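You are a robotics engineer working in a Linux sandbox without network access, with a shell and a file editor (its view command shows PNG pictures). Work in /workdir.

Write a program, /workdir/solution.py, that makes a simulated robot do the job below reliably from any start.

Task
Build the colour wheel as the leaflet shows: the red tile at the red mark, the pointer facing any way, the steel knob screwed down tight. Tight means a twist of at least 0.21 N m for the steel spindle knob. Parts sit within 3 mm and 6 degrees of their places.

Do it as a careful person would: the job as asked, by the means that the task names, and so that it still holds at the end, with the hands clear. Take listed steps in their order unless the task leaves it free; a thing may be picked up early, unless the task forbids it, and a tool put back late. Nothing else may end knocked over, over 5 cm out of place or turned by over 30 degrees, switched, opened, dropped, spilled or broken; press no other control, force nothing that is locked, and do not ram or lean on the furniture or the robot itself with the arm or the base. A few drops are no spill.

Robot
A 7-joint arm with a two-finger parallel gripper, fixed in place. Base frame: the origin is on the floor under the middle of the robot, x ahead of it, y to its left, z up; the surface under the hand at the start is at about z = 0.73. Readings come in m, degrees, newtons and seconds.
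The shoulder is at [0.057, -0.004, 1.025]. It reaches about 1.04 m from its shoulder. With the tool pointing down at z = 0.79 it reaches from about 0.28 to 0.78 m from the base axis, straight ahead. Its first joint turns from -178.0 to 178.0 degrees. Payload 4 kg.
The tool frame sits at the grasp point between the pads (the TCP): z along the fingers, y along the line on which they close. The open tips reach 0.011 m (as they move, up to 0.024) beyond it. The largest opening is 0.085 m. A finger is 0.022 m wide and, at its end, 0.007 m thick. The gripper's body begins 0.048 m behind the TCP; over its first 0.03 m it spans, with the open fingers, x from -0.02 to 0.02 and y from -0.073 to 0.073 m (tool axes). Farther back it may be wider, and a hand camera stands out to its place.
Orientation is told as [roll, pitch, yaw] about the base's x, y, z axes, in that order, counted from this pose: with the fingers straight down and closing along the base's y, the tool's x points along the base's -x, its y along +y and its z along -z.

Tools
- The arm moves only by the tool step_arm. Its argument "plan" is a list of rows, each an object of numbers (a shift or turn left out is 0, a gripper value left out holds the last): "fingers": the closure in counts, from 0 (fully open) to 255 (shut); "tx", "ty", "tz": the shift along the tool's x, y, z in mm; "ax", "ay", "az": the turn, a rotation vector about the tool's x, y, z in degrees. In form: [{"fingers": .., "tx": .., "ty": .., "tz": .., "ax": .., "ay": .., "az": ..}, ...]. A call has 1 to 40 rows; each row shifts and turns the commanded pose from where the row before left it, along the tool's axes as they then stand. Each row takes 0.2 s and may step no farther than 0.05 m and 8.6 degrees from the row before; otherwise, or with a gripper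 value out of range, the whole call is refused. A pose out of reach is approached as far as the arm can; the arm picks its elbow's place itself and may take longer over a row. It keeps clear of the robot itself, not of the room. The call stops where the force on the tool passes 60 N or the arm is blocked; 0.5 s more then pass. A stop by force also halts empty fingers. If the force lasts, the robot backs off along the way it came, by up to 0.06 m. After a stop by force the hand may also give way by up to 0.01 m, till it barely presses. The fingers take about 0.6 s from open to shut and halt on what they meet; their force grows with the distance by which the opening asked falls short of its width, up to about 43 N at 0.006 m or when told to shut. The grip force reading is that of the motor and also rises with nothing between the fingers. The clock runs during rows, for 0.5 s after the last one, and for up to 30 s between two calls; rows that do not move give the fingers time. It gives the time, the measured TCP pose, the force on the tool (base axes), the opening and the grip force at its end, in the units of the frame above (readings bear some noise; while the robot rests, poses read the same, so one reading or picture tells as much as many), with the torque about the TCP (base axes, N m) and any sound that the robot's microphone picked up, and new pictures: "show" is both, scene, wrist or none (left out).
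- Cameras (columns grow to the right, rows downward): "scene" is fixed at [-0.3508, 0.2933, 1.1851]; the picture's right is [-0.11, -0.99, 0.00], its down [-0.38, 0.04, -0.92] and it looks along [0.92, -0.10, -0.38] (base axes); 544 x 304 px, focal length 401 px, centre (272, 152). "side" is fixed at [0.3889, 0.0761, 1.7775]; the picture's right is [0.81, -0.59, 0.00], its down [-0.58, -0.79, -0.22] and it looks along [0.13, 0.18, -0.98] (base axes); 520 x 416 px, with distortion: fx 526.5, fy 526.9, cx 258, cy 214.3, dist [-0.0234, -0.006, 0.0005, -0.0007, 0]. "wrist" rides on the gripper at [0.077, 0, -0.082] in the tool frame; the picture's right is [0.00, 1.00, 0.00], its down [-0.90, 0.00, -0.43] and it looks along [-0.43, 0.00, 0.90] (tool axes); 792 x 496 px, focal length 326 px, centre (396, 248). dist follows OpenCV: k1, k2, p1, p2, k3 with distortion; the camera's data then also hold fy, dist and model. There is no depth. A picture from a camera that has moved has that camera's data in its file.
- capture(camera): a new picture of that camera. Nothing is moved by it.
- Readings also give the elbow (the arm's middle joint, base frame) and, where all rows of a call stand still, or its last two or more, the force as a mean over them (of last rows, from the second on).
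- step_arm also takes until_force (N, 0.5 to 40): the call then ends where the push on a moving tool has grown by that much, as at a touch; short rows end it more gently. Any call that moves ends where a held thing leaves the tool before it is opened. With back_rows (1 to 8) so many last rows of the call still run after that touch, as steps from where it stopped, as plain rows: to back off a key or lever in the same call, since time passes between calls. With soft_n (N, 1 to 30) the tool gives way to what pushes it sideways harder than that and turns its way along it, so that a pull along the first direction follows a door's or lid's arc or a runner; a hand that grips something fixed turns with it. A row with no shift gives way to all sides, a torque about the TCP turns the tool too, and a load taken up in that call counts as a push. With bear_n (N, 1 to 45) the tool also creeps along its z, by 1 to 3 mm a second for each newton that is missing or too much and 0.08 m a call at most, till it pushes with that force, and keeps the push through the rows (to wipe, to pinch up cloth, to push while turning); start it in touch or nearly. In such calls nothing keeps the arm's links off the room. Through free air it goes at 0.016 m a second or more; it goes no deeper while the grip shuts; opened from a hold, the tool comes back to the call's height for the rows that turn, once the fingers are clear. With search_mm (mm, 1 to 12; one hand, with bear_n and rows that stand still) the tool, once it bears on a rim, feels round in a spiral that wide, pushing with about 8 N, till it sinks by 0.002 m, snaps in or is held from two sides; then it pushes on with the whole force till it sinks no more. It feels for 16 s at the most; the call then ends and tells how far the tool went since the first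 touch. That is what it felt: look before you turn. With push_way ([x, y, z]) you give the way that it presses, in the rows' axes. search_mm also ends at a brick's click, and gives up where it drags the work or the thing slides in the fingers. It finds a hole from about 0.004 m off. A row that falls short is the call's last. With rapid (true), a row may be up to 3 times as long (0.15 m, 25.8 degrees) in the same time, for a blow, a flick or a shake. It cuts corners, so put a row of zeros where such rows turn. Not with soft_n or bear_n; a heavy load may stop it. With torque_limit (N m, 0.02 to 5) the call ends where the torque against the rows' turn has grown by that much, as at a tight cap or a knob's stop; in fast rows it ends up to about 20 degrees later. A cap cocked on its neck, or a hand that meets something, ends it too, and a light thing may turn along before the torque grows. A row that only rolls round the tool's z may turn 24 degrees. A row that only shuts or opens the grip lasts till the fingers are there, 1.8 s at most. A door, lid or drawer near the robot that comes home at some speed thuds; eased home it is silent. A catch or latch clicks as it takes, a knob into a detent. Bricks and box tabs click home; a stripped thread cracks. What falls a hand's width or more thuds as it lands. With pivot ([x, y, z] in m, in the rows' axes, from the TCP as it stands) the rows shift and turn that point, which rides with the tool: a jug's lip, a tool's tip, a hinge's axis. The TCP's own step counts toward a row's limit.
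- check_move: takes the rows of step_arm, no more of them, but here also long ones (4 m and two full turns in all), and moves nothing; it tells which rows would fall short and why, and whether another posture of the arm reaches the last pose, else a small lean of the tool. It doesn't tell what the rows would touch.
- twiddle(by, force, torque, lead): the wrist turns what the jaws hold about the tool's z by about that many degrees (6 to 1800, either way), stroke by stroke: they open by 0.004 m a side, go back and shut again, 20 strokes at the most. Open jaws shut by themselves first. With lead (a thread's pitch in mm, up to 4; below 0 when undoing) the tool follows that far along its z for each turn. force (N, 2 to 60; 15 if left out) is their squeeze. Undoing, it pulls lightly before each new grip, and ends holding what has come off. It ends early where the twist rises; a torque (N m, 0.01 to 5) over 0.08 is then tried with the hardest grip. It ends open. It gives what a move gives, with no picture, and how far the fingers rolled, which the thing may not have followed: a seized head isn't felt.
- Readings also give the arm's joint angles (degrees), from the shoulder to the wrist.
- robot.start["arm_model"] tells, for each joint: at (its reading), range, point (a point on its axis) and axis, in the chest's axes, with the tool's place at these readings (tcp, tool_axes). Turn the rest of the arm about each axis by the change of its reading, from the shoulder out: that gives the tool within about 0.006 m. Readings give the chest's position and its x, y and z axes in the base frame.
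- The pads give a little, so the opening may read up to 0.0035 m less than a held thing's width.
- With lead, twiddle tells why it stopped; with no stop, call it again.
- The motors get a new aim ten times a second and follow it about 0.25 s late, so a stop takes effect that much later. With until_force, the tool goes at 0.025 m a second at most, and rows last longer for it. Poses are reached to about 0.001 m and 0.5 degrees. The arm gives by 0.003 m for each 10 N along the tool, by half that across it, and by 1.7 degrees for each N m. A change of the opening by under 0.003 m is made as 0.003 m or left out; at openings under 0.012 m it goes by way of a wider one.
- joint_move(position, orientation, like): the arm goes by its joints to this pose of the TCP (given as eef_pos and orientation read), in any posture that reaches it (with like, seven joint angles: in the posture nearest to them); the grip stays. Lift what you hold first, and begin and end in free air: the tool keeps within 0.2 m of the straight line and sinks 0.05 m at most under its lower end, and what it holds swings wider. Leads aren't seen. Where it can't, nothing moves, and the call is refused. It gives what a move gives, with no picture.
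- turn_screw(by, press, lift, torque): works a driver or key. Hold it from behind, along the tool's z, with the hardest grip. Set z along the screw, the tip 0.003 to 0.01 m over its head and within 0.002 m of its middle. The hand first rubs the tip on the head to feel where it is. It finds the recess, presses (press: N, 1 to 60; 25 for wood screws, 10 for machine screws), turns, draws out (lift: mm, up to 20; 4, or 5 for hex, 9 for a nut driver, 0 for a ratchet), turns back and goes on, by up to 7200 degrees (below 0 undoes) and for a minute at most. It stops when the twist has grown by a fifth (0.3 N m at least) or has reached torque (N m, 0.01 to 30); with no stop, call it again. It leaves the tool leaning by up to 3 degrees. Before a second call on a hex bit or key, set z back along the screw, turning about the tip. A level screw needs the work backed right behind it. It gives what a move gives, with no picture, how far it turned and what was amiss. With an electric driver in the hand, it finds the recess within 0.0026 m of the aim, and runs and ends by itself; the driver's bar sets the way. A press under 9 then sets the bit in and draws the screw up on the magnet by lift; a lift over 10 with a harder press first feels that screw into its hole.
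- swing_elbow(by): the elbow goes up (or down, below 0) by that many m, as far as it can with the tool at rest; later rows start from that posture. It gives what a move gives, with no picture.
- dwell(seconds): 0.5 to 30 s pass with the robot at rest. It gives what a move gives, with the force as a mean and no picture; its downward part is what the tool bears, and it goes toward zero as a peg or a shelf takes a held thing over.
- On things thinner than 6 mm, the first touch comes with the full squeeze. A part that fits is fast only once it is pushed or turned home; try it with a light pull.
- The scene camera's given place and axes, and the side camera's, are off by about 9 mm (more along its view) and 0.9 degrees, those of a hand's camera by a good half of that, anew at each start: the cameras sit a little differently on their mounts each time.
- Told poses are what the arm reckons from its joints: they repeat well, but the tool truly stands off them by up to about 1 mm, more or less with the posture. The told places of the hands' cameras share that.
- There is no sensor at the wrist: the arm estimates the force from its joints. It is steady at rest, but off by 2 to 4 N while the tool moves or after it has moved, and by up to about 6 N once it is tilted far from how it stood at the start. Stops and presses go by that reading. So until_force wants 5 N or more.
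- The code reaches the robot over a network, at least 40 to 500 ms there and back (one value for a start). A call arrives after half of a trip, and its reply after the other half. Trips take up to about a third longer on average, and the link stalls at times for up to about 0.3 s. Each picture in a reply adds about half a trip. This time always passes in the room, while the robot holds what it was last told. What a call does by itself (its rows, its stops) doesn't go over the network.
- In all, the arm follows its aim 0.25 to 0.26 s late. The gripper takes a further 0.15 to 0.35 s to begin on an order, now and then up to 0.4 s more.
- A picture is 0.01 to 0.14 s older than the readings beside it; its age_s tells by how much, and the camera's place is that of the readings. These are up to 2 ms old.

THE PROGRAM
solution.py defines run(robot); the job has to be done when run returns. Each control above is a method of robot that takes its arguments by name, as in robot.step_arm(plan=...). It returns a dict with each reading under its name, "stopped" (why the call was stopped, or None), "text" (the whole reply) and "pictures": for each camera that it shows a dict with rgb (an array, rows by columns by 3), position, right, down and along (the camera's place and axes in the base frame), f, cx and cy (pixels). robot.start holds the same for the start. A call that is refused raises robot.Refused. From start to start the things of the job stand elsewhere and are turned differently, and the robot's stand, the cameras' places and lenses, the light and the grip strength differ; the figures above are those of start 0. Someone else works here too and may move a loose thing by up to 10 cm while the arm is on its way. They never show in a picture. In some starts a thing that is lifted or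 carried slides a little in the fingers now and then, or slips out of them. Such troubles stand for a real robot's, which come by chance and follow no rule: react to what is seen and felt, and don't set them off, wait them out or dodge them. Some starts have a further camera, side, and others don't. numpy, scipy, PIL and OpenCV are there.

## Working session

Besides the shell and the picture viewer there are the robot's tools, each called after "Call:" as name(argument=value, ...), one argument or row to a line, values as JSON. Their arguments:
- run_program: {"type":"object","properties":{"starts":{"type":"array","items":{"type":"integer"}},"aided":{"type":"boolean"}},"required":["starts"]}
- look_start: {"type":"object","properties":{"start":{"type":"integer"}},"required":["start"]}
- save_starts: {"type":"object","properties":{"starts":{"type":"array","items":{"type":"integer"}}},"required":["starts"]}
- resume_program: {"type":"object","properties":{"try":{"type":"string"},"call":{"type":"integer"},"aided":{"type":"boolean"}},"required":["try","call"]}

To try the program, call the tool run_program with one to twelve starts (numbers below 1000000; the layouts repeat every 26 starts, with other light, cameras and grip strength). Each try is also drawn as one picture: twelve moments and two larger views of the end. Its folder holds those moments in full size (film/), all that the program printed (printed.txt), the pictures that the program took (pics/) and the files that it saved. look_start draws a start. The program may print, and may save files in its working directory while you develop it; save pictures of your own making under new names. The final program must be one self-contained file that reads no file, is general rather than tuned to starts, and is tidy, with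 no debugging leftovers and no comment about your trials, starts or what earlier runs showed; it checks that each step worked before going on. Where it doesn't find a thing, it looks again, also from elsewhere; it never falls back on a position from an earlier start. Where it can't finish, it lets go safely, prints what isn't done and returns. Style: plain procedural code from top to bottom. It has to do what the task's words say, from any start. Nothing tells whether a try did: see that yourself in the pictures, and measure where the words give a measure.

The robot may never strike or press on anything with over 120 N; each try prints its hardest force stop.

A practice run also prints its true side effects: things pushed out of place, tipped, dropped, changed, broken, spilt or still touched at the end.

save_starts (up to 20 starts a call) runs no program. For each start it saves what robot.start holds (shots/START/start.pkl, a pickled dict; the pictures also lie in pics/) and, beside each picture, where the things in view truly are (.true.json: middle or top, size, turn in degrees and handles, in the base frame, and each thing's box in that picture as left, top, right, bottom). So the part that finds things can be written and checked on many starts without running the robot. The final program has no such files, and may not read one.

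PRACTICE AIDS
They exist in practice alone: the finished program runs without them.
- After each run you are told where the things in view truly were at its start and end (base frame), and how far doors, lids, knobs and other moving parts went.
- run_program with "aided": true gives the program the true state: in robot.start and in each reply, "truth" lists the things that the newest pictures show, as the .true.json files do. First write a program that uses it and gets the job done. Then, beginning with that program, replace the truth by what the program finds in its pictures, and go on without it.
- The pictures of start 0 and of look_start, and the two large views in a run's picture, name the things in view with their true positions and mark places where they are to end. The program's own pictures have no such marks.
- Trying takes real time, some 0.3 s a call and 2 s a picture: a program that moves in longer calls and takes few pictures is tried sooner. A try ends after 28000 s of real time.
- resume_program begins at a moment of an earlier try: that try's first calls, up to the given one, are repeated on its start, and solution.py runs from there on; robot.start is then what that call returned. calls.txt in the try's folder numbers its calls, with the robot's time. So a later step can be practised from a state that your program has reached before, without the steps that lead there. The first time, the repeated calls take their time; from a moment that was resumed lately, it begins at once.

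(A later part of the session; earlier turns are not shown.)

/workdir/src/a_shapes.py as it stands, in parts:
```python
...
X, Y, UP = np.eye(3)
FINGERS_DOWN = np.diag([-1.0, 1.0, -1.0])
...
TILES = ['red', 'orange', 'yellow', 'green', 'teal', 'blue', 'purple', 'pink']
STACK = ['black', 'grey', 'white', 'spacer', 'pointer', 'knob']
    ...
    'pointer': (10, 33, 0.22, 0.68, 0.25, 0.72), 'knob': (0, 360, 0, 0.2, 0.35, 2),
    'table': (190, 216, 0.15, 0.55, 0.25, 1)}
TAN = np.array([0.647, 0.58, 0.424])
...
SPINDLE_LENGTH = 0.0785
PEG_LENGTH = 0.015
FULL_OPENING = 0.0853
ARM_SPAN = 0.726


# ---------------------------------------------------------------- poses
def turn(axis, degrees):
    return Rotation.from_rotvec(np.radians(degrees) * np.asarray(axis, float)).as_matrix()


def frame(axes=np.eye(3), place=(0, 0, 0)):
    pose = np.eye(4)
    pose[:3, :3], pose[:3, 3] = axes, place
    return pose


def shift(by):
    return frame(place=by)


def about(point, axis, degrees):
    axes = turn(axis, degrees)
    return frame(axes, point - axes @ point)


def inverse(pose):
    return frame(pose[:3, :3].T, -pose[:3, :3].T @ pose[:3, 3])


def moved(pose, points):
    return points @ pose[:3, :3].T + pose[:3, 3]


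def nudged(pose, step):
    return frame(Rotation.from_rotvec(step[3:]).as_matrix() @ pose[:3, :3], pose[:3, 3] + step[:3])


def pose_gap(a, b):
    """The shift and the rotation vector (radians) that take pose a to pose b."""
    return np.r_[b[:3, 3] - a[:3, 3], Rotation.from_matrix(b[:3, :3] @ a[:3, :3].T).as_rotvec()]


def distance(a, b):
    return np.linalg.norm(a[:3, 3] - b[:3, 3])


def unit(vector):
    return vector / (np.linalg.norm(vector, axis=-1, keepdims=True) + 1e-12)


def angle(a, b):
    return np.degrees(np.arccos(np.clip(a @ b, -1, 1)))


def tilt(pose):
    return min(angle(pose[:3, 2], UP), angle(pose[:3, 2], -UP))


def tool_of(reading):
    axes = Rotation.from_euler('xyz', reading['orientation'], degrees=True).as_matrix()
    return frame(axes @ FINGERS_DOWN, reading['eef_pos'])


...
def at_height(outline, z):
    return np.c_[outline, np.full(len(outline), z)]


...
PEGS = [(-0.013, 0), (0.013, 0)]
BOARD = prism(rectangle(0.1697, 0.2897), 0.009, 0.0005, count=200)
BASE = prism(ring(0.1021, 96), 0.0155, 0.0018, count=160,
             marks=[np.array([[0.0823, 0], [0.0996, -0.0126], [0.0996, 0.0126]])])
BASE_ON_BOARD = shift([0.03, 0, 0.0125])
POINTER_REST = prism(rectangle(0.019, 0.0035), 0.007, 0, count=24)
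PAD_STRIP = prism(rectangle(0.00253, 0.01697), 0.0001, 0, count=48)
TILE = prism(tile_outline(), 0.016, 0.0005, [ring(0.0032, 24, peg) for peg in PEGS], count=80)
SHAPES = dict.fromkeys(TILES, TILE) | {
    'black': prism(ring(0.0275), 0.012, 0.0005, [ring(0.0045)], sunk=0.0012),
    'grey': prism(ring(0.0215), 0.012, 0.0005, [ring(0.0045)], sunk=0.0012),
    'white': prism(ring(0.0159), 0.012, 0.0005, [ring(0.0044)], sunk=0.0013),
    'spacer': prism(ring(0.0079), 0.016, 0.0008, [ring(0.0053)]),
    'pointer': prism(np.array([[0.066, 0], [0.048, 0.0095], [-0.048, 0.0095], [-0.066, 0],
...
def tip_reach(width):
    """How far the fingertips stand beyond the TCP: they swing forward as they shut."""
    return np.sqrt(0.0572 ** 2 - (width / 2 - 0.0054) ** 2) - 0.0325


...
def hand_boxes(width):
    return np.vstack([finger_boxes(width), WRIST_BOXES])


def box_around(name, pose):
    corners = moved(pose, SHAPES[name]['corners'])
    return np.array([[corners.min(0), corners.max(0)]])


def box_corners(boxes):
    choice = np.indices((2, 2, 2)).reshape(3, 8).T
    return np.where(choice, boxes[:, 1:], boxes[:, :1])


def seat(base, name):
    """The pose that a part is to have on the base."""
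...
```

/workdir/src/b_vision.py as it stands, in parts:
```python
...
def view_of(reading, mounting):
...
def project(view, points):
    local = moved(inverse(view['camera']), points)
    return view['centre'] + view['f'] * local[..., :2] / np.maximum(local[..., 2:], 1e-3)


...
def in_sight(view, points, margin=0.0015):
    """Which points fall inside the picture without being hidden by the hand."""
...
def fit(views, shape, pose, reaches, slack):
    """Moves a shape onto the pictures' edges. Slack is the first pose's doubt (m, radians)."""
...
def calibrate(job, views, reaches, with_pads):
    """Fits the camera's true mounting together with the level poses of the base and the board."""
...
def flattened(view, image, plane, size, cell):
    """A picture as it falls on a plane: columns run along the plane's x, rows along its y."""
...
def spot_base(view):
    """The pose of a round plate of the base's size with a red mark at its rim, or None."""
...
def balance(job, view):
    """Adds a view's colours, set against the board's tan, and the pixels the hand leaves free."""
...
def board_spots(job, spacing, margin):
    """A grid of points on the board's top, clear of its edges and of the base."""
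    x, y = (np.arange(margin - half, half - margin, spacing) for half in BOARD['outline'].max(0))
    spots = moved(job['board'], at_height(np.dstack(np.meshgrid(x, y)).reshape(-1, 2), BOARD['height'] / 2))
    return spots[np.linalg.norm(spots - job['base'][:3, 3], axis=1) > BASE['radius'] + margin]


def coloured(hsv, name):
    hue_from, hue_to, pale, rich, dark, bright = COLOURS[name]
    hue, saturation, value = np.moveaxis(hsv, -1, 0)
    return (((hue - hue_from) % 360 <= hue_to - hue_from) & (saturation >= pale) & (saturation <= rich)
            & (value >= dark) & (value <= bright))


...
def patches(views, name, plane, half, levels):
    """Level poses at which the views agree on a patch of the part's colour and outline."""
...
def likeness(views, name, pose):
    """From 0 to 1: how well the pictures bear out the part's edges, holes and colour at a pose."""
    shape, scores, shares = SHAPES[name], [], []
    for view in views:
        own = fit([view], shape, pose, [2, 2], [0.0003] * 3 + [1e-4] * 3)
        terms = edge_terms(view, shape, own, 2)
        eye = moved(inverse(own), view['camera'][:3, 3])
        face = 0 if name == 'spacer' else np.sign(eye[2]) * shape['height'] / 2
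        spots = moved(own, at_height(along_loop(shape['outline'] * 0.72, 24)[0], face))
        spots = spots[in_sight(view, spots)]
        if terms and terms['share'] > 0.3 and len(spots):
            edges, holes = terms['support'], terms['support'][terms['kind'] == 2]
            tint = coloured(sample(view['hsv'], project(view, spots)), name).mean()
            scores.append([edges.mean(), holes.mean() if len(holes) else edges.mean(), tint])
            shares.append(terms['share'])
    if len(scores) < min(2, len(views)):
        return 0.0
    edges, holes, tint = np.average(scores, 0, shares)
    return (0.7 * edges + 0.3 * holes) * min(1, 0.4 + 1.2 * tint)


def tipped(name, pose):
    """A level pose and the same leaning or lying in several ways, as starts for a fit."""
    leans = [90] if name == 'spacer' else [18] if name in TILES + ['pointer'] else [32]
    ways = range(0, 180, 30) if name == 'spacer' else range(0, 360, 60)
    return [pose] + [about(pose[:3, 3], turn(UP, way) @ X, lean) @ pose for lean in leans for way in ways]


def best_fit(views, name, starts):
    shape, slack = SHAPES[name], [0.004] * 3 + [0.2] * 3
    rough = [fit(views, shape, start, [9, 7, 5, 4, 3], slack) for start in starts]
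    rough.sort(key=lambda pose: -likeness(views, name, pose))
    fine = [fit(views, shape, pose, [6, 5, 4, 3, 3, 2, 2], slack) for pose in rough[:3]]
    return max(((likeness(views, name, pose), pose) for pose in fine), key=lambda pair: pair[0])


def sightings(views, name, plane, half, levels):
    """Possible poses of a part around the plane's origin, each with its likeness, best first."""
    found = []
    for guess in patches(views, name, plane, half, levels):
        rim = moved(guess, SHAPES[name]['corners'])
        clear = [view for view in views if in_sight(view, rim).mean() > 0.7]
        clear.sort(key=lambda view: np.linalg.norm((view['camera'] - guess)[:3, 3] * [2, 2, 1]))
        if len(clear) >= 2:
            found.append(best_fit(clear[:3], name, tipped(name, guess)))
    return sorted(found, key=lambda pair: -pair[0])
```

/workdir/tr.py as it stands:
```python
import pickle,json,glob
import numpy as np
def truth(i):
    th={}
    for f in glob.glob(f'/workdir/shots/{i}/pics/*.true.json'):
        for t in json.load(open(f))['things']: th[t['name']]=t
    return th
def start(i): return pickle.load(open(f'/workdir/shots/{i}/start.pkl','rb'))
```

View /workdir/start0/pics/000_wrist.png

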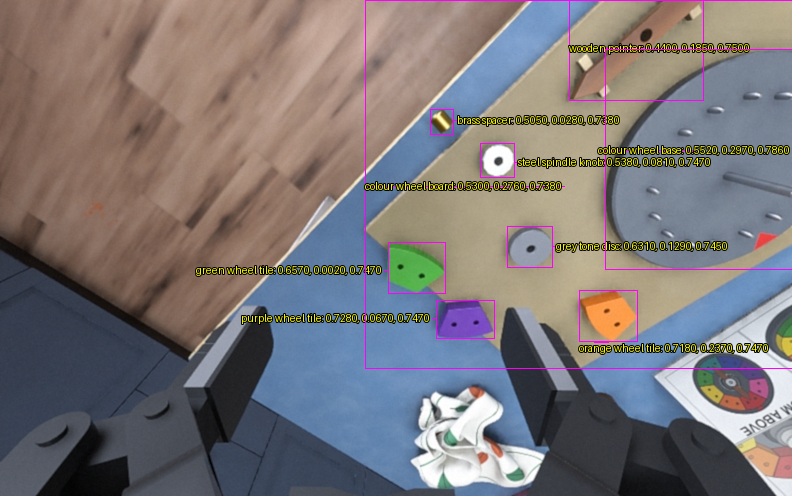

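```bash
cd /workdir; cat > t13.py <<'E'
from tr import *
np.set_printoptions(suppress=True,linewidth=170,precision=3)
s=start(0); print(s.keys()); print(s['arm_model'])
th=truth(0)
for n,t in th.items(): print(n,{k:v for k,v in t.items() if k not in('name','box')})
E
python t13.py; cat runs/005_start1/calls.txt | head -20
```

```text
dict_keys(['stopped', 'text', 't', 'eef_pos', 'orientation', 'ft_force', 'wrist_torque', 'width', 'finger_force', 'joint angles', 'elbow', 'chest position', 'chest axes', 'pictures', 'arm_model'])
{'at': [-34.75, 42.6, -63.23, 79.58, 37.76, 80.38, 151.78], 'range': [[-175.0, 175.0], [-126.0, 126.0], [-175.0, 175.0], [2.0, 145.0], [-175.0, 175.0], [-117.0, 117.0], [-175.0, 175.0]], 'point': [[0.06, 0.0, -0.1284], [0.0569, -0.0044, 0.0], [0.1703, -0.0908, 0.1549], [0.2855, -0.1672, 0.3136], [0.4648, -0.0654, 0.2827], [0.5568, -0.0159, 0.265], [0.5567, -0.0156, 0.0976]], 'axis': [[0.0, 0.0, 1.0], [0.57, 0.8217, 0.0], [-0.5562, 0.3858, -0.7361], [-0.2833, 0.7447, 0.6043], [-0.869, -0.4659, 0.1667], [-0.4724, 0.8814, 0.0006], [-0.0001, -0.0008, 1.0]], 'slides': [False, False, False, False, False, False, False], 'tcp': [0.5567, -0.0155, -0.0445], 'tool_axes': [[-1.0, 0.0004, -0.0001], [0.0004, 1.0, 0.0008], [0.0001, 0.0008, -1.0]]}
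red wheel tile {'centre': [0.45, 0.549, 0.747], 'size': [0.068, 0.044, 0.016], 'yaw': -149.0, 'tilt': 0, 'foot_top_z': [0.739, 0.755]}
orange wheel tile {'centre': [0.718, 0.237, 0.747], 'size': [0.068, 0.044, 0.016], 'yaw': -138.0, 'tilt': 0, 'foot_top_z': [0.739, 0.755]}
yellow wheel tile {'centre': [0.349, 0.344, 0.747], 'size': [0.068, 0.044, 0.016], 'yaw': -16.0, 'tilt': 0, 'foot_top_z': [0.739, 0.755]}
green wheel tile {'centre': [0.657, 0.002, 0.747], 'size': [0.068, 0.044, 0.016], 'yaw': 64.0, 'tilt': 0, 'foot_top_z': [0.739, 0.755]}
teal wheel tile {'centre': [0.778, 0.177, 0.747], 'size': [0.068, 0.044, 0.016], 'yaw': 42.0, 'tilt': 0, 'foot_top_z': [0.739, 0.755]}
blue wheel tile {'centre': [0.223, 0.393, 0.744], 'size': [0.068, 0.044, 0.016], 'yaw': -70.0, 'tilt': 15, 'foot_top_z': [0.726, 0.763]}
purple wheel tile {'centre': [0.728, 0.067, 0.747], 'size': [0.068, 0.044, 0.016], 'yaw': -83.0, 'tilt': 0, 'foot_top_z': [0.739, 0.755]}
pink wheel tile {'centre': [0.491, 0.463, 0.747], 'size': [0.068, 0.044, 0.016], 'yaw': -138.0, 'tilt': 0, 'foot_top_z': [0.739, 0.755]}
black tone disc {'centre': [0.329, 0.445, 0.745], 'size': [0.054, 0.054, 0.012], 'yaw': 133.0, 'tilt': 0, 'foot_top_z': [0.739, 0.751]}
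grey tone disc {'centre': [0.631, 0.129, 0.745], 'size': [0.042, 0.042, 0.012], 'yaw': -44.0, 'tilt': 0, 'foot_top_z': [0.739, 0.751]}
white tone disc {'centre': [0.354, 0.252, 0.745], 'size': [0.031, 0.031, 0.012], 'yaw': 134.0, 'tilt': 0, 'foot_top_z': [0.739, 0.751]}
brass spacer {'centre': [0.505, 0.028, 0.738], 'size': [0.016, 0.016, 0.016], 'yaw': -45.0, 'tilt': 90, 'foot_top_z': [0.728, 0.748]}
wooden pointer {'centre': [0.44, 0.185, 0.75], 'size': [0.132, 0.019, 0.009], 'yaw': -45.0, 'tilt': 0, 'foot_top_z': [0.746, 0.755]}
steel spindle knob {'centre': [0.538, 0.081, 0.747], 'size': [0.029, 0.029, 0.016], 'yaw': -48.0, 'tilt': 0, 'foot_top_z': [0.739, 0.755]}
colour wheel board {'centre': [0.53, 0.276, 0.738], 'size': [0.58, 0.34, 0.016], 'yaw': -45.0, 'tilt': 0, 'foot_top_z': [0.73, 0.746]}
colour wheel base {'centre': [0.552, 0.297, 0.786], 'size': [0.204, 0.204, 0.094], 'yaw': -45.0, 'tilt': 0, 'foot_top_z': [0.739, 0.833]}
1 5.4 s joint_move
2 5.8 s capture
3 8.5 s joint_move
4 8.9 s capture
5 12.2 s joint_move
6 12.7 s capture
7 15.2 s joint_move
8 15.7 s capture
9 19.0 s joint_move
10 19.4 s capture
11 24.4 s joint_move
12 24.9 s capture
13 30.7 s joint_move
14 31.2 s capture
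15 34.9 s joint_move
16 35.3 s capture
17 39.7 s joint_move
18 40.2 s capture
19 54.9 s joint_move
20 55.4 s capture
```

```bash
cd /workdir; cat > src/c_motion.py <<'E'
# ---------------------------------------------------------------- where the hand can go

def arm_of(start):
    model, chest = start['arm_model'], frame(np.array(start['chest axes']).T, start['chest position'])
    tool = chest @ frame(Rotation.from_matrix(np.array(model['tool_axes']).T).as_matrix(), model['tcp'])
    points = moved(chest, np.array(model['point']))
    return dict(at=np.array(model['at']), range=np.array(model['range']), tool=tool, points=points,
                axes=unit(np.array(model['axis'])) @ chest[:3, :3].T,
                shoulder=np.r_[points[0, :2], points[1, 2]], wrist=moved(inverse(tool), points[5]))


def forward(arm, joints):
    """The tool's pose at these joint angles, and a point on each joint's axis and its direction."""
    pose, points, axes = np.eye(4), [], []
    for point, axis, degrees in zip(arm['points'], arm['axes'], joints - arm['at']):
        points.append(moved(pose, point))
        axes.append(pose[:3, :3] @ axis)
        pose = pose @ about(point, axis, degrees)
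    return pose @ arm['tool'], np.array(points), np.array(axes)


def bearing(arm, point):
    x, y = point[:2] - arm['shoulder'][:2]
    return np.degrees(np.arctan2(y, x))


def overreach(arm, pose):
    """The shift by which a pose lies beyond the stretched arm."""
    out = moved(pose, arm['wrist']) - arm['shoulder']
    return unit(out) * max(0, np.linalg.norm(out) - ARM_SPAN)


def posture(arm, pose):
    """Joint angles for a pose, with the elbow up and clear of the joints' limits, or None."""
    if overreach(arm, pose).any():
        return None
    joints = np.array([bearing(arm, moved(pose, arm['wrist'])), 50, 0, 60, 0, 70, 0])
    x, y = (forward(arm, joints)[0][:3, :3].T @ pose[:3, 0])[:2]
    joints[6], free = -np.degrees(np.arctan2(y, x)), [0, 1, 3, 4, 5, 6]
    for _ in range(30):
        reached, points, axes = forward(arm, joints)
        gap = pose_gap(reached, pose) * np.repeat([1, 0.3], 3)
        if np.linalg.norm(gap) < 3e-4:
            joints = (joints + 180) % 360 - 180
            inside = (joints > arm['range'][:, 0] + 8) & (joints < arm['range'][:, 1] - 8)
            return joints if inside.all() and joints[5] > 15 else None
        slopes = np.c_[np.cross(axes, reached[:3, 3] - points), 0.3 * axes][free]
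        step = np.degrees(slopes @ np.linalg.solve(slopes.T @ slopes + 1e-5 * np.eye(6), gap))
        joints[free] += step * min(1, 20 / abs(step).max())
    return None


def floor_under(job, points):
    """The height of the table, the board or the base at each point."""
    heights = np.full(len(points), job['board'][2, 3] - BOARD['height'] / 2)
    on_board = (abs(moved(inverse(job['board']), points)[:, :2]) < BOARD['outline'].max(0)).all(1)
    on_base = np.linalg.norm(points[:, :2] - job['base'][:2, 3], axis=1) < BASE['radius']
    heights[on_board] += BOARD['height']
    heights[on_base] = job['base'][2, 3] + BASE['height'] / 2
    return heights


def obstacles(job, without=None):
    """Everything that stands up from the floor, as balls: rows of x, y, z and radius."""
    spindle = np.outer(BASE['height'] / 2 + np.linspace(0, SPINDLE_LENGTH - 0.003, 30), UP)
    pegs = at_height(PEGS, PEG_LENGTH - TILE['height'] / 2 - 0.003)
    groups = [(job['base'], spindle, 0.004), (job['base'], BASE['skin'], 0),
              (job['board'], BOARD['skin'], 0), (np.eye(4), job['clutter'], 0.008)]
    groups += [(seat(job['base'], name), pegs, 0.003) for name in TILES]
    groups += [(job['board'] @ shift(place), POINTER_REST['skin'], 0.001) for place in REST_PLACES]
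    groups += [(pose, SHAPES[name]['skin'], 0.001) for name, pose in job['parts'].items()
               if name not in (without, job['held'])]
    return np.vstack([np.c_[moved(pose, points), np.full(len(points), radius)]
                      for pose, points, radius in groups])


def clearance(job, balls, boxes, pose):
    """The least gap, up to 0.02, between boxes that ride on the tool and the floor or the balls."""
    corners = moved(pose, box_corners(boxes).reshape(-1, 3))
    gap = min(0.02, (corners[:, 2] - floor_under(job, corners)).min())
    local = moved(inverse(pose), balls[:, :3])
    near = ((local > boxes[:, 0].min(0) - 0.03) & (local < boxes[:, 1].max(0) + 0.03)).all(1)
    outside = np.maximum(boxes[:, None, 0] - local[near], local[near] - boxes[:, None, 1])
    return (np.linalg.norm(np.maximum(outside, 0), axis=2) - balls[near, 3]).min(initial=gap)


# ---------------------------------------------------------------- moving

def take_note(job, reading):
    """Keeps a reading. The aim is what the arm was last told, unless it has stayed short of that."""
    job['reading'], job['tool'] = reading, tool_of(reading)
    gap = pose_gap(job['aim'], job['tool'])
    if reading['stopped'] or np.linalg.norm(gap[:3]) > 0.002 or np.linalg.norm(gap[3:]) > 0.02:
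        log('  rebase', reading['stopped'], mm(gap), reading['ft_force'])  #DEV
        job['aim'] = job['tool']
    if job['held'] and reading['width'] < job['held_width'] / 2:
        print('The', job['held'], 'part has slipped out of the fingers.')
        job['parts'][job['held']] = job['tool'] @ job['hold']
        job['held'] = None
    return reading['stopped']


def glide(job, goals, stride=0.035, **options):
    """Steps the tool through poses in straight lines. Returns why it was stopped, or None."""
    poses = [job['aim']]
    for goal in goals:
        first, gap = poses[-1], pose_gap(poses[-1], goal)
        count = 1 + int(max(np.linalg.norm(gap[:3]) / stride, np.linalg.norm(gap[3:]) / np.radians(8)))
        poses += [nudged(first, gap * (k + 1) / count) for k in range(count)]
    for start in range(0, len(poses) - 1, 40):
        stretch = poses[start:start + 41]
        steps = [pose_gap(np.eye(4), inverse(a) @ b) for a, b in zip(stretch, stretch[1:])]
        plan = [dict(zip(('tx', 'ty', 'tz', 'ax', 'ay', 'az'), np.r_[1000 * step[:3], np.degrees(step[3:])].tolist()))
                for step in steps]
        job['aim'] = stretch[-1]
        if take_note(job, job['robot'].step_arm(plan=plan, **options)):
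            return job['reading']['stopped']
    return None


def set_fingers(job, opening):
    counts = int(np.clip(round(255 * (1 - opening / FULL_OPENING)), 0, 255))
    take_note(job, job['robot'].step_arm(plan=[{'fingers': counts}, {}, {}]))


def picture(job):
    take_note(job, job['robot'].step_arm(plan=[{}], show='wrist'))
    view = view_of(job['reading'], job['mounting'])
    if job['held']:
        view['load'] = job['held']
    return view


def jump(job, goal):
    """Goes to a pose by the joints, which also puts the elbow up. Both ends are high in free air."""
    orientation = Rotation.from_matrix(goal[:3, :3] @ FINGERS_DOWN).as_euler('xyz', degrees=True)
    job['aim'] = goal
    return take_note(job, job['robot'].joint_move(position=goal[:3, 3].tolist(), orientation=orientation.tolist(),
                                                  like=posture(job['arm'], goal).tolist()))


def travel(job, goal):
    """Goes up, across and down, no higher than needed. Returns why it was stopped, or None."""
    arm, start, balls = job['arm'], job['aim'], obstacles(job)
    boxes = hand_boxes(job['reading']['width'])
    if job['held']:
        boxes = np.vstack([boxes, box_around(job['held'], job['hold'])])
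    first, last = np.array(job['reading']['joint angles']), posture(arm, goal)
    count = 2 + int(max(distance(start, goal) / 0.03, abs(last - first).max() / 7))
    line = [start] + [frame(forward(arm, first + share * (last - first))[0][:3, :3],
                            start[:3, 3] + share * (goal - start)[:3, 3])
                      for share in np.arange(1, count) / count] + [goal]
    for level in min(start[2, 3], goal[2, 3]) + np.arange(0, 0.3, 0.012):
        way = [shift(UP * max(0, level - pose[2, 3])) @ pose for pose in line]
        way = [shift(-overreach(arm, pose)) @ pose for pose in way]
        if all(clearance(job, balls, boxes, pose) > 0.014 for pose in way):
            break
    stopped = glide(job, way[:1] * 3 + way[1:] + way[-1:] * 2 + [goal])
    log('  travel level', round(level, 3), 'joints', np.round(job['reading']['joint angles']), 'want', np.round(last), level=2)  #DEV
    return stopped


def look_pose(job, target, yaw, reach, slant):
    """A pose that shows the target from about that far, and that slant from the vertical.

    Yaw counts from the side that faces the robot; the wrist can't roll through 0.
    """
    arm, balls = job['arm'], obstacles(job)
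    axes = turn(UP, bearing(arm, target) + yaw) @ turn(Y, 17 - slant) @ FINGERS_DOWN
    sideways = turn(UP, bearing(arm, target) - 90) @ X
    for extra in np.arange(0, 0.25, 0.03):
        pose = frame(axes, target - axes @ (CAMERA_PLACE + (reach + extra) * (turn(Y, -17) @ UP)))
        for lean in (0, 5, 10, -10, 15, 20, -20, 25, 30, 35, 40, 45, 50):
            leaning = about(target, sideways, lean) @ pose
            joints = posture(arm, leaning)
            if joints is not None and joints[3] > 25:
                if clearance(job, balls, hand_boxes(FULL_OPENING), leaning) > 0.018:
                    return leaning
                break
    return None


def look(job, target, stances):
    """Views of a target, one for each stance (yaw, reach, slant) that the arm can take."""
    views = []
    for stance in stances:
        pose = look_pose(job, target, *stance)
        if pose is not None:
            travel(job, pose)
            if job['reading']['width'] < FULL_OPENING - 0.003:
                set_fingers(job, FULL_OPENING)
            views.append(picture(job))
            balance(job, views[-1])
    return views


E
python - <<'E'
import re
s=open('/workdir/src/a_shapes.py').read()
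s=s.replace("PAD_STRIP =","REST_PLACES = [(-0.128, -0.038, 0.008), (-0.128, 0.038, 0.008)]\nPAD_STRIP =")
s=s.replace("ARM_SPAN = 0.726\n","ARM_SPAN = 0.726\nCAMERA_PLACE = np.array([0.077, 0, -0.082])\n")
open('/workdir/src/a_shapes.py','w').write(s)
E
cat > t14.py <<'E'
from tr import *
exec(open('src/a_shapes.py').read()+open('src/b_vision.py').read()+open('src/c_motion.py').read())
import time
np.set_printoptions(suppress=True,linewidth=170,precision=3)
for i in range(0,26,3):
    s=start(i);arm=arm_of(s);th=truth(i)
    b=np.array(th['colour wheel base']['centre']);b[2]=.7468
    base=frame(turn(UP,45),b)
    job=dict(arm=arm,base=base,board=base@inverse(BASE_ON_BOARD),clutter=np.zeros((0,3)),parts={},held=None)
    t=time.time()
    print(i,s['chest position'],s['eef_pos'],np.array(th['wooden pointer']['centre'])-moved(job['board'],np.array([-.128,0,0])) if 'wooden pointer' in th else '',[None if (p:=look_pose(job,b,y,.3,30)) is None else posture(arm,p)[[3,5,6]].round() for y in (-40,-130,-220,-320)],time.time()-t)
p=look_pose(job,b,-40,.3,30);print(p, moved(p,CAMERA_PLACE)-b)
E
python t14.py
```

```text
0 [0.0, -0.0, 1.0248] [0.5571, -0.0155, 0.9802] [-0.    -0.     0.016] [array([ 88.,  54., 124.]), array([37., 97., 42.]), array([ 30., 102., -34.]), array([  88.,   54., -124.])] 0.008907556533813477Traceback (most recent call last):
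  File "/workdir/t14.py", line 7, in <module>
    b=np.array(th['colour wheel base']['centre']);b[2]=.7468
               ~~^^^^^^^^^^^^^^^^^^^^^
KeyError: 'colour wheel base'
```

```bash
cd /workdir; sed -i 's/for i in range(0,26,3):/for i in [0,1,4,19]:/; s/    b=np.array(th/    if "colour wheel base" not in th: continue\n    b=np.array(th/' t14.py; python t14.py; python - <<'E'
from tr import *
for i in range(40):
    s=start(i); print(i,s['chest position'],np.round(s['eef_pos'],2),s['orientation'],list(s['pictures']), end=' | ')
E
```

```text
0 [0.0, -0.0, 1.0248] [0.5571, -0.0155, 0.9802] [-0.    -0.     0.016] [array([ 88.,  54., 124.]), array([37., 97., 42.]), array([ 30., 102., -34.]), array([  88.,   54., -124.])] 0.008866071701049805
1 [-0.0, -0.0, 1.0248] [0.4563, 0.033, 1.0732] [-0.    -0.     0.016] [array([ 85.,  56., 125.]), array([ 29., 101.,  43.]), array([ 43.,  91., -32.]), array([  85.,   56., -124.])] 0.009732484817504883
[[-0.947  0.235  0.219  0.532]
 [ 0.229  0.972 -0.053  0.275]
 [-0.225  0.    -0.974  0.944]
 [ 0.     0.     0.     1.   ]] [-0.146  0.035  0.26 ]
0 [0.0, -0.0, 1.0248] [ 0.56 -0.02  0.98] [0.0, 0.0, 0.0] ['scene', 'wrist', 'side'] | 1 [-0.0, -0.0, 1.0248] [0.46 0.03 1.07] [0.0, 0.0, 0.0] ['scene', 'wrist', 'side'] | 2 [0.0001, 0.0001, 1.0248] [ 0.54 -0.03  0.99] [0.0, -0.1, 0.0] ['scene', 'wrist', 'side'] | 3 [0.0003, 0.0002, 1.0248] [ 0.53 -0.1   1.  ] [0.0, 0.0, 0.0] ['scene', 'wrist', 'side'] | 4 [0.0002, -0.0001, 1.025] [ 0.45 -0.08  1.08] [0.0, -0.1, 0.1] ['scene', 'wrist', 'side'] | 5 [0.0, -0.0001, 1.0249] [0.42 0.11 1.07] [0.1, -0.1, 0.0] ['scene', 'wrist', 'side'] | 6 [0.0002, 0.0, 1.0248] [0.22 0.39 1.07] [0.0, 0.0, 0.1] ['scene', 'wrist', 'side'] | 7 [-0.0001, -0.0, 1.0249] [ 0.47 -0.14  1.02] [0.0, 0.0, 0.1] ['scene',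 'wrist', 'side'] | 8 [-0.0002, 0.0, 1.0246] [0.36 0.29 1.06] [0.0, 0.0, 0.1] ['scene', 'wrist', 'side'] | 9 [-0.0001, 0.0001, 1.0247] [0.44 0.32 1.06] [0.1, 0.1, -0.1] ['scene', 'wrist', 'side'] | 10 [0.0, -0.0, 1.0248] [0.45 0.08 1.06] [0.0, 0.0, 0.0] ['scene', 'wrist', 'side'] | 11 [0.0001, 0.0001, 1.0246] [0.46 0.06 1.05] [0.0, 0.0, 0.0] ['scene', 'wrist', 'side'] | 12 [-0.0001, 0.0, 1.0248] [0.41 0.17 1.09] [0.1, 0.0, 0.0] ['scene', 'wrist', 'side'] | 13 [-0.0001, 0.0, 1.0248] [ 0.44 -0.16  1.09] [-0.1, 0.1, 0.2] ['scene', 'wrist', 'side'] | 14 [0.0001, -0.0001, 1.0247] [0.35 0.37 1.01] [0.1, 0.0, 0.0] ['scene', 'wrist', 'side'] | 15 [-0.0001, 0.0, 1.0247] [0.54 0.09 0.98] [0.1, 0.1, 0.0] ['scene', 'wrist', 'side'] | 16 [-0.0001, -0.0, 1.0248] [ 0.49 -0.24  1.02] [0.0, 0.0, 0.1] ['scene', 'wrist', 'side'] | 17 [0.0, 0.0002, 1.0247] [0.27 0.37 1.08] [0.0, -0.1, 0.0] ['scene', 'wrist', 'side'] | 18 [0.0, 0.0, 1.0249] [0.46 0.31 1.02] [0.1, -0.1, 0.0] ['scene', 'wrist', 'side'] | 19 [-0.0001, 0.0, 1.0247] [0.2  0.39 1.  ] [0.0, 0.0, 0.0] ['scene', 'wrist', 'side'] | 20 [-0.0001, -0.0001, 1.0249] [0.22 0.4  1.09] [0.1, 0.0, 0.0] ['scene', 'wrist', 'side'] | 21 [-0.0001, -0.0001, 1.0248] [0.47 0.2  1.01] [0.0, 0.0, 0.1] ['scene', 'wrist', 'side'] | 22 [-0.0, 0.0, 1.025] [ 0.46 -0.01  1.06] [0.1, -0.1, 0.0] ['scene', 'wrist', 'side'] | 23 [0.0001, -0.0002, 1.0249] [ 0.51 -0.18  0.99] [0.0, 0.0, 0.1] ['scene', 'wrist', 'side'] | 24 [-0.0, -0.0002, 1.025] [ 0.53 -0.12  1.02] [0.0, 0.0, 0.0] ['scene', 'wrist', 'side'] | 25 [-0.0002, -0.0, 1.0249] [0.17 0.41 1.05] [0.0, 0.0, 0.1] ['scene', 'wrist', 'side'] | 26 [-0.0, 0.0001, 1.0248] [0.26 0.38 1.  ] [0.0, 0.0, 0.0] ['scene', 'wrist', 'side'] | 27 [-0.0002, -0.0001, 1.0247] [ 0.54 -0.06  1.02] [0.0, 0.0, 0.1] ['scene', 'wrist',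 'side'] | 28 [0.0001, 0.0, 1.0247] [0.52 0.16 0.98] [0.0, 0.0, 0.1] ['scene', 'wrist', 'side'] | 29 [0.0, -0.0002, 1.025] [ 0.5  -0.14  1.01] [-0.1, -0.1, 0.1] ['scene', 'wrist', 'side'] | 30 [0.0002, 0.0, 1.0247] [ 0.52 -0.16  1.02] [0.0, 0.1, 0.0] ['scene', 'wrist', 'side'] | 31 [0.0001, -0.0, 1.0249] [ 0.52 -0.16  1.01] [0.0, 0.0, 0.1] ['scene', 'wrist', 'side'] | 32 [0.0, -0.0001, 1.0248] [0.36 0.29 1.07] [0.0, -0.1, 0.0] ['scene', 'wrist', 'side'] | 33 [0.0001, -0.0001, 1.0248] [0.45 0.09 1.09] [0.0, 0.0, 0.0] ['scene', 'wrist', 'side'] | 34 [-0.0, -0.0001, 1.0249] [0.34 0.3  1.02] [0.0, 0.0, 0.0] ['scene', 'wrist', 'side'] | 35 [-0.0, -0.0, 1.0247] [0.54 0.09 0.98] [0.0, 0.1, 0.1] ['scene', 'wrist', 'side'] | 36 [0.0002, -0.0001, 1.0248] [0.34 0.31 1.07] [0.0, 0.0, 0.0] ['scene', 'wrist', 'side'] | 37 [-0.0, -0.0001, 1.0249] [0.28 0.37 0.98] [0.0, 0.0, 0.0] ['scene', 'wrist', 'side'] | 38 [-0.0002, 0.0001, 1.0248] [0.33 0.32 1.09] [0.1, 0.0, 0.0] ['scene', 'wrist', 'side'] | 39 [-0.0001, 0.0001, 1.0247] [0.25 0.34 0.99] [0.0, 0.0, 0.0] ['scene', 'wrist', 'side'] | 
```

```bash
cd /workdir; cat > src/d_find.py <<'E'
# ---------------------------------------------------------------- getting to know the scene

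def find_base(job):
    """Sweeps the camera round from high up till it sees the base. Returns that view, or None."""
    arm = job['arm']
    first = bearing(arm, job['tool'][:3, 3])
    for radius, yaw in ((0.5, -60), (0.56, -300), (0.4, -120)):
        for swing in (0, 30, -30, 60, -60, 90, -90):
            place = arm['shoulder'] + turn(UP, first + swing) @ X * radius
            pose = frame(turn(UP, first + swing + yaw) @ turn(Y, 10) @ FINGERS_DOWN, place)
            if posture(arm, pose) is not None and not jump(job, pose):
                view = picture(job)
                base = spot_base(view)
                if base is not None:
                    job['base'], job['board'] = base, base @ inverse(BASE_ON_BOARD)
                    return view
    return None


def calibrate_camera(job, first_view):
    """Looks at the base from all sides to learn its pose and how the camera sits on the hand."""
    views = [first_view]
    for stance in ((-45, 0.34, 15), (-135, 0.32, 25), (-225, 0.32, 25), (-315, 0.34, 15),
                   (-270, 0.22, 42), (-180, 0.22, 10), (-90, 0.22, 42)):
        views += look(job, job['base'][:3, 3], [stance])
        calibrate(job, views, [20, 14, 10, 7, 4, 3], with_pads=False)
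    calibrate(job, views, [7, 6, 5, 4, 3, 2, 2, 2], with_pads=True)
    for view in views:
        balance(job, view)
    return views


def sweep(job, places, yaws):
    """Wide views of places that are given on the board's plane."""
    return [view for x, y in places for view in
            look(job, moved(job['board'], np.array([x, y, 0])), [(yaw, 0.32, 22) for yaw in yaws])]


def map_clutter(job, views):
    """Space around the board counts as filled unless a view sees through it to the bare table."""
    cell, size = 0.01, (90, 110)
    table = job['board'] @ shift(-UP * BOARD['height'] / 2)
    spots = at_height((np.indices(size[::-1])[::-1].reshape(2, -1).T - np.array(size) / 2) * cell, 0)
    masks = []
    for view in views:
        board = np.zeros(view['free'].shape, np.uint8)
        outline = project(view, moved(job['board'], BOARD['corners'])).astype(np.int32)
        cv2.fillConvexPoly(board, cv2.convexHull(outline), 1)
        bare = coloured(view['hsv'], 'table') | coloured(view['hsv'], 'board') & (board > 0)
        masks.append(cv2.erode(bare * view['free'], np.ones((5, 5))))
    filled = (abs(spots[:, :2]) > BOARD['outline'].max(0) + 0.015).any(1)
    for name, pose in job['parts'].items():
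        filled &= np.linalg.norm(moved(table, spots) - pose[:3, 3], axis=1) > SHAPES[name]['radius'] + 0.015
    points = []
    for level in np.arange(0, 0.2, 0.012):
        plane = table @ shift(UP * level)
        bare = np.max([flattened(view, mask[..., None].repeat(2, 2), plane, size, cell)[..., 0]
                       for view, mask in zip(views, masks)], 0) > 0.5
        if level == 0:
            top = np.zeros(bare.shape, np.uint8)
            solid = cv2.morphologyEx(np.uint8(bare), cv2.MORPH_OPEN, np.ones((3, 3)))
            cv2.fillConvexPoly(top, cv2.convexHull(cv2.findNonZero(solid)), 1)
            filled &= cv2.erode(top, np.ones((3, 3))).ravel() > 0
        filled &= ~bare.ravel()
        points.append(moved(plane, spots[filled]))
    job['clutter'] = np.vstack(points)


def at_rest(job, views, name, pose):
    """A fitted pose with its likeness, set flat on the floor where the pictures allow that."""
    shape, score = SHAPES[name], likeness(views, name, pose)
    axis = pose[:3, 2] * np.sign(pose[2, 2] + 1e-9)
    flat = unit(axis * [1, 1, 0]) if tilt(pose) > 65 else UP
    if angle(axis, flat) < 25:
        level = about(pose[:3, 3], unit(np.cross(axis, flat)), angle(axis, flat)) @ pose
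        gap = moved(level, shape['corners'])[:, 2].min() - floor_under(job, level[None, :3, 3])[0]
        lands = abs(gap) < 0.005
        level = fit(views, shape, shift(-UP * gap * lands) @ level, [6, 4, 3, 2, 2],
                    [0.004, 0.004, 1e-4 if lands else 0.004, 1e-4, 1e-4, 0.2])
        if likeness(views, name, level) > score - 0.04:
            score, pose = likeness(views, name, level), level
    return score, pose


def identify(job, views, name, centre, half):
    """The part's likeliest pose around a place, with its likeness. Other parts' places are theirs."""
    plane = frame(job['board'][:3, :3], np.r_[centre[:2], job['board'][2, 3]])
    found = sightings(views, name, plane, half, (0.013, 0.02, 0.036, 0.05))
    if name in job['parts']:
        found.append(best_fit(views[-3:], name, [job['parts'][name]]))
    best = 0, None
    for score, pose in found:
        clear = clearest(views, name, pose)
        score, pose = at_rest(job, clear, name, pose)
        rivals = [best_fit(clear, other, [place])[0] for other, place in job['parts'].items()
                  if other != name and distance(place, pose) < 0.008]
        if score > max([best[0]] + rivals):
            best = score, pose
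    return best


def survey(job, views, names):
    for name in names:
        score, pose = identify(job, views, name, job['board'][:3, 3], (0.36, 0.48))
        log('survey', name, round(score, 2), versus(job, name, pose), level=1 if score < 0.6 else 2)  #DEV
        if score > 0.35:
            job['parts'][name] = pose


def check_neighbours(job, views, name):
    """Follows parts near this one that are no longer where they were."""
    for other, pose in list(job['parts'].items()):
        clear = clearest(views, other, pose)
        if other != name and other not in job['done'] and len(clear) >= 2 and distance(pose, job['parts'][name]) < 0.16:
            score, pose = at_rest(job, clear, other, best_fit(clear, other, [pose])[1])
            if score < 0.55:
                score, pose = identify(job, clear, other, pose[:3, 3], (0.15, 0.15))
                log('  neighbour', other, round(score, 2), versus(job, other, pose))  #DEV
            if score > 0.55:
                job['parts'][other] = pose


def locate(job, name):
    """Gets a part's pose from two close views, and searches when it is gone. Returns the views."""
    for attempt in range(6):
        twist = 17 * attempt
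        if name in job['parts']:
            centre = job['parts'][name][:3, 3]
            views = look(job, centre, [(-45 - twist, 0.19, 30), (-315 + twist, 0.19, 30)])
            score, pose = identify(job, views, name, centre, (0.16, 0.16))
            log(' locate', name, round(score, 2), versus(job, name, pose), level=1 if score < 0.7 else 2)  #DEV
            if score > 0.5:
                job['parts'][name] = pose
                if np.linalg.norm(pose[:3, 3] - centre) < 0.04:
                    check_neighbours(job, views, name)
                    return views
                continue
            del job['parts'][name]
            survey(job, look(job, centre, [(-290 + twist, 0.3, 15), (-70 - twist, 0.3, 15)]), [name])
        if name not in job['parts']:
            places = [(x, y) for x in (-0.12, 0.14) for y in (-0.27, 0, 0.27)]
            survey(job, sweep(job, places, (-50 - twist, -140 - twist)), [name])
    return None


E
cat > src/e_plan.py <<'E'
# ---------------------------------------------------------------- choosing grasps

def pinches(name, pose):
    """Ways to pinch a part: the middle between the pads, the line they close on, and the width."""
    if name in TILES:
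        ways = [((0, 0), 90, 0.044), ((0, 0.0153), 0, 0.068),
                ((-0.005, 0.0033), -22.2, 0.0628), ((0.005, 0.0033), 22.2, 0.0628)]
    elif name == 'pointer':
        ways = [((0, 0), 90, 0.019)]
    else:
        level = np.degrees(np.arctan2(-pose[2, 0], pose[2, 1]))
        ways = [((0, 0), level + way, 2 * SHAPES[name]['radius']) for way in range(0, 180, 15)]
    return [(moved(pose, np.r_[middle, 0]), pose[:3, :3] @ turn(UP, way + back) @ X, width)
            for middle, way, width in ways for back in (0, 180)]


def grasps(name, pose):
    """Tool poses that hold a part, each with its width and a cost for lean and for a short bite."""
    height, found = SHAPES[name]['height'], []
    axis = pose[:3, 2] * -np.sign(pose[2, 2] + 1e-9)
    contact = np.outer(np.linspace(-0.47, 0.47, 16) * height, axis)
    for middle, across, width in pinches(name, pose):
        down = unit(across * across[2] - UP)
        for along in [turn(across, lean) @ down for lean in range(-45, 46, 9)] + [axis]:
            lean, askew = angle(along, -UP), angle(along, axis)
            if lean > 50:
                continue
            axes = np.c_[np.cross(across, along), across, along]
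            for slide in (0, 0.006 * np.sign(axes[2, 0]))[:1 + (abs(axes[2, 0]) > 0.25)]:
                for depth in np.arange(-0.0025, 0.007, 0.0015):
                    x, _, z = (contact @ axes - [slide, 0, depth]).T
                    bite = np.clip((0.011 - abs(x)) / 0.003, 0, 1) * np.clip(-z / 0.002, 0, 1)
                    bite = 1000 * height * bite.mean()
                    if bite > 3:
                        cost = 0.3 * max(0, 8 - bite) ** 2 + 0.03 * lean + 0.05 * askew + 100 * abs(slide)
                        place = middle + axes @ [slide, 0, depth - tip_reach(width)]
                        found.append((cost, frame(axes, place), width))
    return sorted(found, key=lambda grasp: grasp[0])


def crowding(job, balls, opening, poses):
    """A cost for how tightly the hand fits at these poses; infinite where it doesn't."""
    boxes, gap = hand_boxes(opening), 1
    for pose in poses:
        gap = min(gap, clearance(job, balls, boxes, pose))
        if gap < 0.0005:
            return np.inf
    return 0.8 * max(0, 3.5 - 1000 * gap) ** 2 + 0.1 * max(0, 10 - 1000 * gap)


def plan_release(job, balls, name, hold, width, target):
    """The best way to set a held part down as target, or one that looks the same: (cost, pose, drop)."""
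    options = []
    for yaw in [0] if name in TILES and distance(target, seat(job['base'], name)) < 0.01 else range(0, 360, 30):
        for flip in (0, 180):
            pose = target @ frame(turn(UP, yaw) @ turn(Y, flip))
            tool = pose @ inverse(hold)
            if tool[2, 2] < -0.25 and not overreach(job['arm'], shift(UP * 0.04) @ tool).any():
                options += [(250 * drop + crowding(job, balls, width + 0.006, [shift(UP * drop) @ tool]), pose, drop)
                            for drop in (0, 0.002, 0.004, 0.007, 0.01, 0.013)]
    best = np.inf, None, 0
    for cost, pose, drop in sorted(options, key=lambda option: option[0]):
        if cost < best[0]:
            ends = [posture(job['arm'], shift(UP * up) @ pose @ inverse(hold)) for up in (0, 0.04)]
            if all(joints is not None for joints in ends):
                cost += max(0, abs(ends[0][6]) - 130) / 30
                best = min(best, (cost, pose, drop), key=lambda option: option[0])
    return best


def free_spot(job, balls, name):
    """A level pose for the part on a bare stretch of the board, well within reach."""
    spots = board_spots(job, 0.015, SHAPES[name]['radius'] + 0.005)
    standing = balls[balls[:, 2] > spots[0, 2] + 0.002]
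    room = np.array([np.linalg.norm(standing[:, :2] - spot[:2], axis=1).min() for spot in spots])
    out = np.linalg.norm((spots - job['arm']['shoulder'])[:, :2], axis=1)
    way = np.linalg.norm(spots - job['parts'][name][:3, 3], axis=1)
    merit = np.minimum(room, SHAPES[name]['radius'] + 0.035) - np.maximum(0, abs(out - 0.52) - 0.14) - 0.03 * way
    return shift(spots[merit.argmax()] + UP * SHAPES[name]['height'] / 2)


def fits_spindle(hold):
    """The knob can only be turned if it is held on the tool's axis."""
    return tilt(hold) < 3 and np.linalg.norm(hold[:2, 3]) < 0.002


def plan_grasp(job, name):
    """The best (tool pose, width) for taking a part: straight to its seat, or else to a free spot."""
    pose, balls, arm = job['parts'][name], obstacles(job, name), job['arm']
    spot, onward = free_spot(job, balls, name), {}
    least, best = np.inf, None
    for cost, tool, width in grasps(name, pose):
        if cost >= least:
            break
        approach = [tool @ shift(-UP * back) for back in (0, 0.02, STAND_OFF)]
        if overreach(arm, shift(UP * 0.02) @ tool).any():
            continue
        cost += max(crowding(job, balls, width + 0.012, approach), crowding(job, balls, width, [tool]))
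        if cost >= least:
            continue
        hold = inverse(tool) @ pose
        key = tuple(np.round(np.r_[hold[:3, 2] * 20, hold[:3, 3] * 2000, width * 1000, hold[:3, 1] * (name in TILES)]))
        if key not in onward:
            direct = name != 'knob' or fits_spindle(hold)
            onward[key] = plan_release(job, balls, name, hold, width, seat(job['base'], name))[0] if direct else np.inf
            if onward[key] > 12:
                onward[key] = min(onward[key], 12 + plan_release(job, balls, name, hold, width, spot)[0])
        if cost + onward[key] < least and all(posture(arm, step) is not None for step in approach[::2]):
            least, best = cost + onward[key], (tool, width)
            job['why'] = f'cost {cost:.1f}+{onward[key]:.1f} lean {angle(tool[:3, 2], -UP):.0f} w {width * 1000:.0f} hold {np.round(hold[:3, 3] * 1000, 1)}'  #DEV
    return best


E
sed -i "s/^CAMERA_PLACE/STAND_OFF = 0.045\nCAMERA_PLACE/; s/'table': (190, 216, 0.15, 0.55, 0.25, 1)}/'table': (190, 216, 0.15, 0.55, 0.25, 1), 'board': (34, 52, 0.22, 0.46, 0.3, 1)}/" src/a_shapes.py
python - <<'E'
s=open('/workdir/src/b_vision.py').read()
a=s.index('def sightings')
s=s[:a]+'''def clearest(views, name, pose):
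    """Up to three views that show the part at this pose well, the nearest first."""
    corners = moved(pose, SHAPES[name]['corners'])
    clear = [view for view in views if in_sight(view, corners).mean() > 0.7]
    return sorted(clear, key=lambda view: np.linalg.norm((view['camera'] - pose)[:3, 3] * [2, 2, 1]))[:3]


def sightings(views, name, plane, half, levels):
    """Possible poses of a part around the plane's origin, each with its likeness."""
    guesses = [(clearest(views, name, guess), guess) for guess in patches(views, name, plane, half, levels)]
    return [best_fit(clear, name, tipped(name, guess)) for clear, guess in guesses if len(clear) >= 2]


'''
s=s.replace("    if len(scores) < min(2, len(views)):\n","    if len(scores) < np.clip(len(views), 1, 2):\n")
open('/workdir/src/b_vision.py','w').write(s)
E
cat > t15.py <<'E'
from tr import *
import glob,time,sys
def log(*a,**k): pass
for f in sorted(glob.glob('src/[a-e]_*.py')): exec(open(f).read())
np.set_printoptions(suppress=True,linewidth=170,precision=3)
def key(n): return {'brass':'spacer','steel':'knob','wooden':'pointer'}.get(n.split()[0],n.split()[0])
for i in map(int,sys.argv[1:]):
    s=start(i);arm=arm_of(s);th=truth(i)
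    if i+26<40: th=truth(i+26)|th
    if 'colour wheel base' not in th: continue
    b=np.array(th['colour wheel base']['centre']);b[2]=.7468
    base=frame(turn(UP,45),b)
    job=dict(arm=arm,base=base,board=base@inverse(BASE_ON_BOARD),clutter=np.zeros((0,3)),parts={},held=None)
    for n,t in th.items():
        if key(n) in SHAPES:
            R=turn(UP,t['yaw'])
            if t['tilt']==90: R=R@turn(Y,90)
            elif t['tilt']:
                l=moved(inverse(job['board']),np.array(t['centre']));k=np.argmax(abs(l[:2])-BOARD['outline'].max(0))
                out=job['board'][:3,k]*np.sign(l[k]);R=turn(np.cross(UP,out),t['tilt'])@R
            job['parts'][key(n)]=frame(R,t['centre'])
    print('start',i)
    for n in TILES+STACK:
        if n in job['parts']:
            t=time.time();job['why']=None
            g=plan_grasp(job,n);print('  ',n,round(tilt(job['parts'][n])),job['why'],round(time.time()-t,1))
        job['parts'][n]=seat(base,n)
E
python t15.py 0 7
```

```text
start 0
   red 0 cost 0.3+0.1 lean 0 w 68 hold [-15.3   0.   16.5] 0.5
   orange 0 cost 2.1+0.6 lean 18 w 44 hold [-0.   0.  21.7] 1.9
   yellow 0 cost 2.1+0.6 lean 18 w 44 hold [ 0.   0.  21.7] 2.0
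   green 0 cost 2.1+0.6 lean 18 w 44 hold [ 0.   0.  21.7] 2.1
   teal 0 cost 2.1+0.6 lean 18 w 44 hold [ 0.   0.  21.7] 0.8
   blue 15 cost 2.9+0.6 lean 36 w 44 hold [ 0.   0.  21.7] 2.2
   purple 0 cost 2.1+0.6 lean 18 w 44 hold [ 0.   0.  21.7] 2.4
   pink 0 cost 2.1+1.2 lean 18 w 44 hold [ 0.  -0.  21.7] 2.8
   black 0 cost 0.9+3.7 lean 0 w 55 hold [ 0.   0.  18.3] 2.8
   grey 0 cost 0.9+0.6 lean 0 w 43 hold [ 0.   0.  20.4] 1.0
   white 0 cost 0.9+0.6 lean 0 w 32 hold [ 0.   0.  21.7] 1.1
   spacer 90 cost 6.1+2.3 lean 27 w 16 hold [ 0.   0.  24.1] 3.6
   pointer 0 cost 0.4+0.6 lean 0 w 19 hold [ 0.   0.  19.6] 0.1
   knob 0 cost 0.3+0.0 lean 0 w 28 hold [ 0.   0.  23.5] 0.4
start 7
   red 0 cost 2.1+0.6 lean 18 w 44 hold [ 0.   0.  21.7] 2.2
   orange 0 cost 2.1+0.6 lean 18 w 44 hold [ 0.   0.  21.7] 1.4
   yellow 0 cost 0.3+3.7 lean 0 w 63 hold [-1.2 -5.9 17.9] 5.6
   green 0 cost 2.1+0.6 lean 18 w 44 hold [ 0.   0.  21.7] 1.7
   teal 0 cost 2.1+0.6 lean 18 w 44 hold [ 0.   0.  21.7] 3.1
   blue 0 cost 2.1+0.6 lean 18 w 44 hold [-0.  -0.  21.7] 2.4
   purple 0 cost 2.1+0.6 lean 18 w 44 hold [-0.  -0.  21.7] 3.2
   pink 0 cost 2.1+0.6 lean 18 w 44 hold [ 0.   0.  21.7] 2.2
   black 0 cost 0.9+3.7 lean 0 w 55 hold [ 0.   0.  18.3] 2.9
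   grey 0 cost 0.9+0.6 lean 0 w 43 hold [ 0.   0.  20.4] 1.2
   white 0 cost 0.9+0.6 lean 0 w 32 hold [ 0.   0.  21.7] 1.0
   spacer 0 cost 0.3+0.3 lean 0 w 16 hold [ 0.   0.  24.1] 0.6
   pointer 0 cost 0.4+0.6 lean 0 w 19 hold [ 0.   0.  19.6] 0.2
   knob 0 cost 0.3+0.0 lean 0 w 28 hold [ 0.   0.  23.5] 0.5
```

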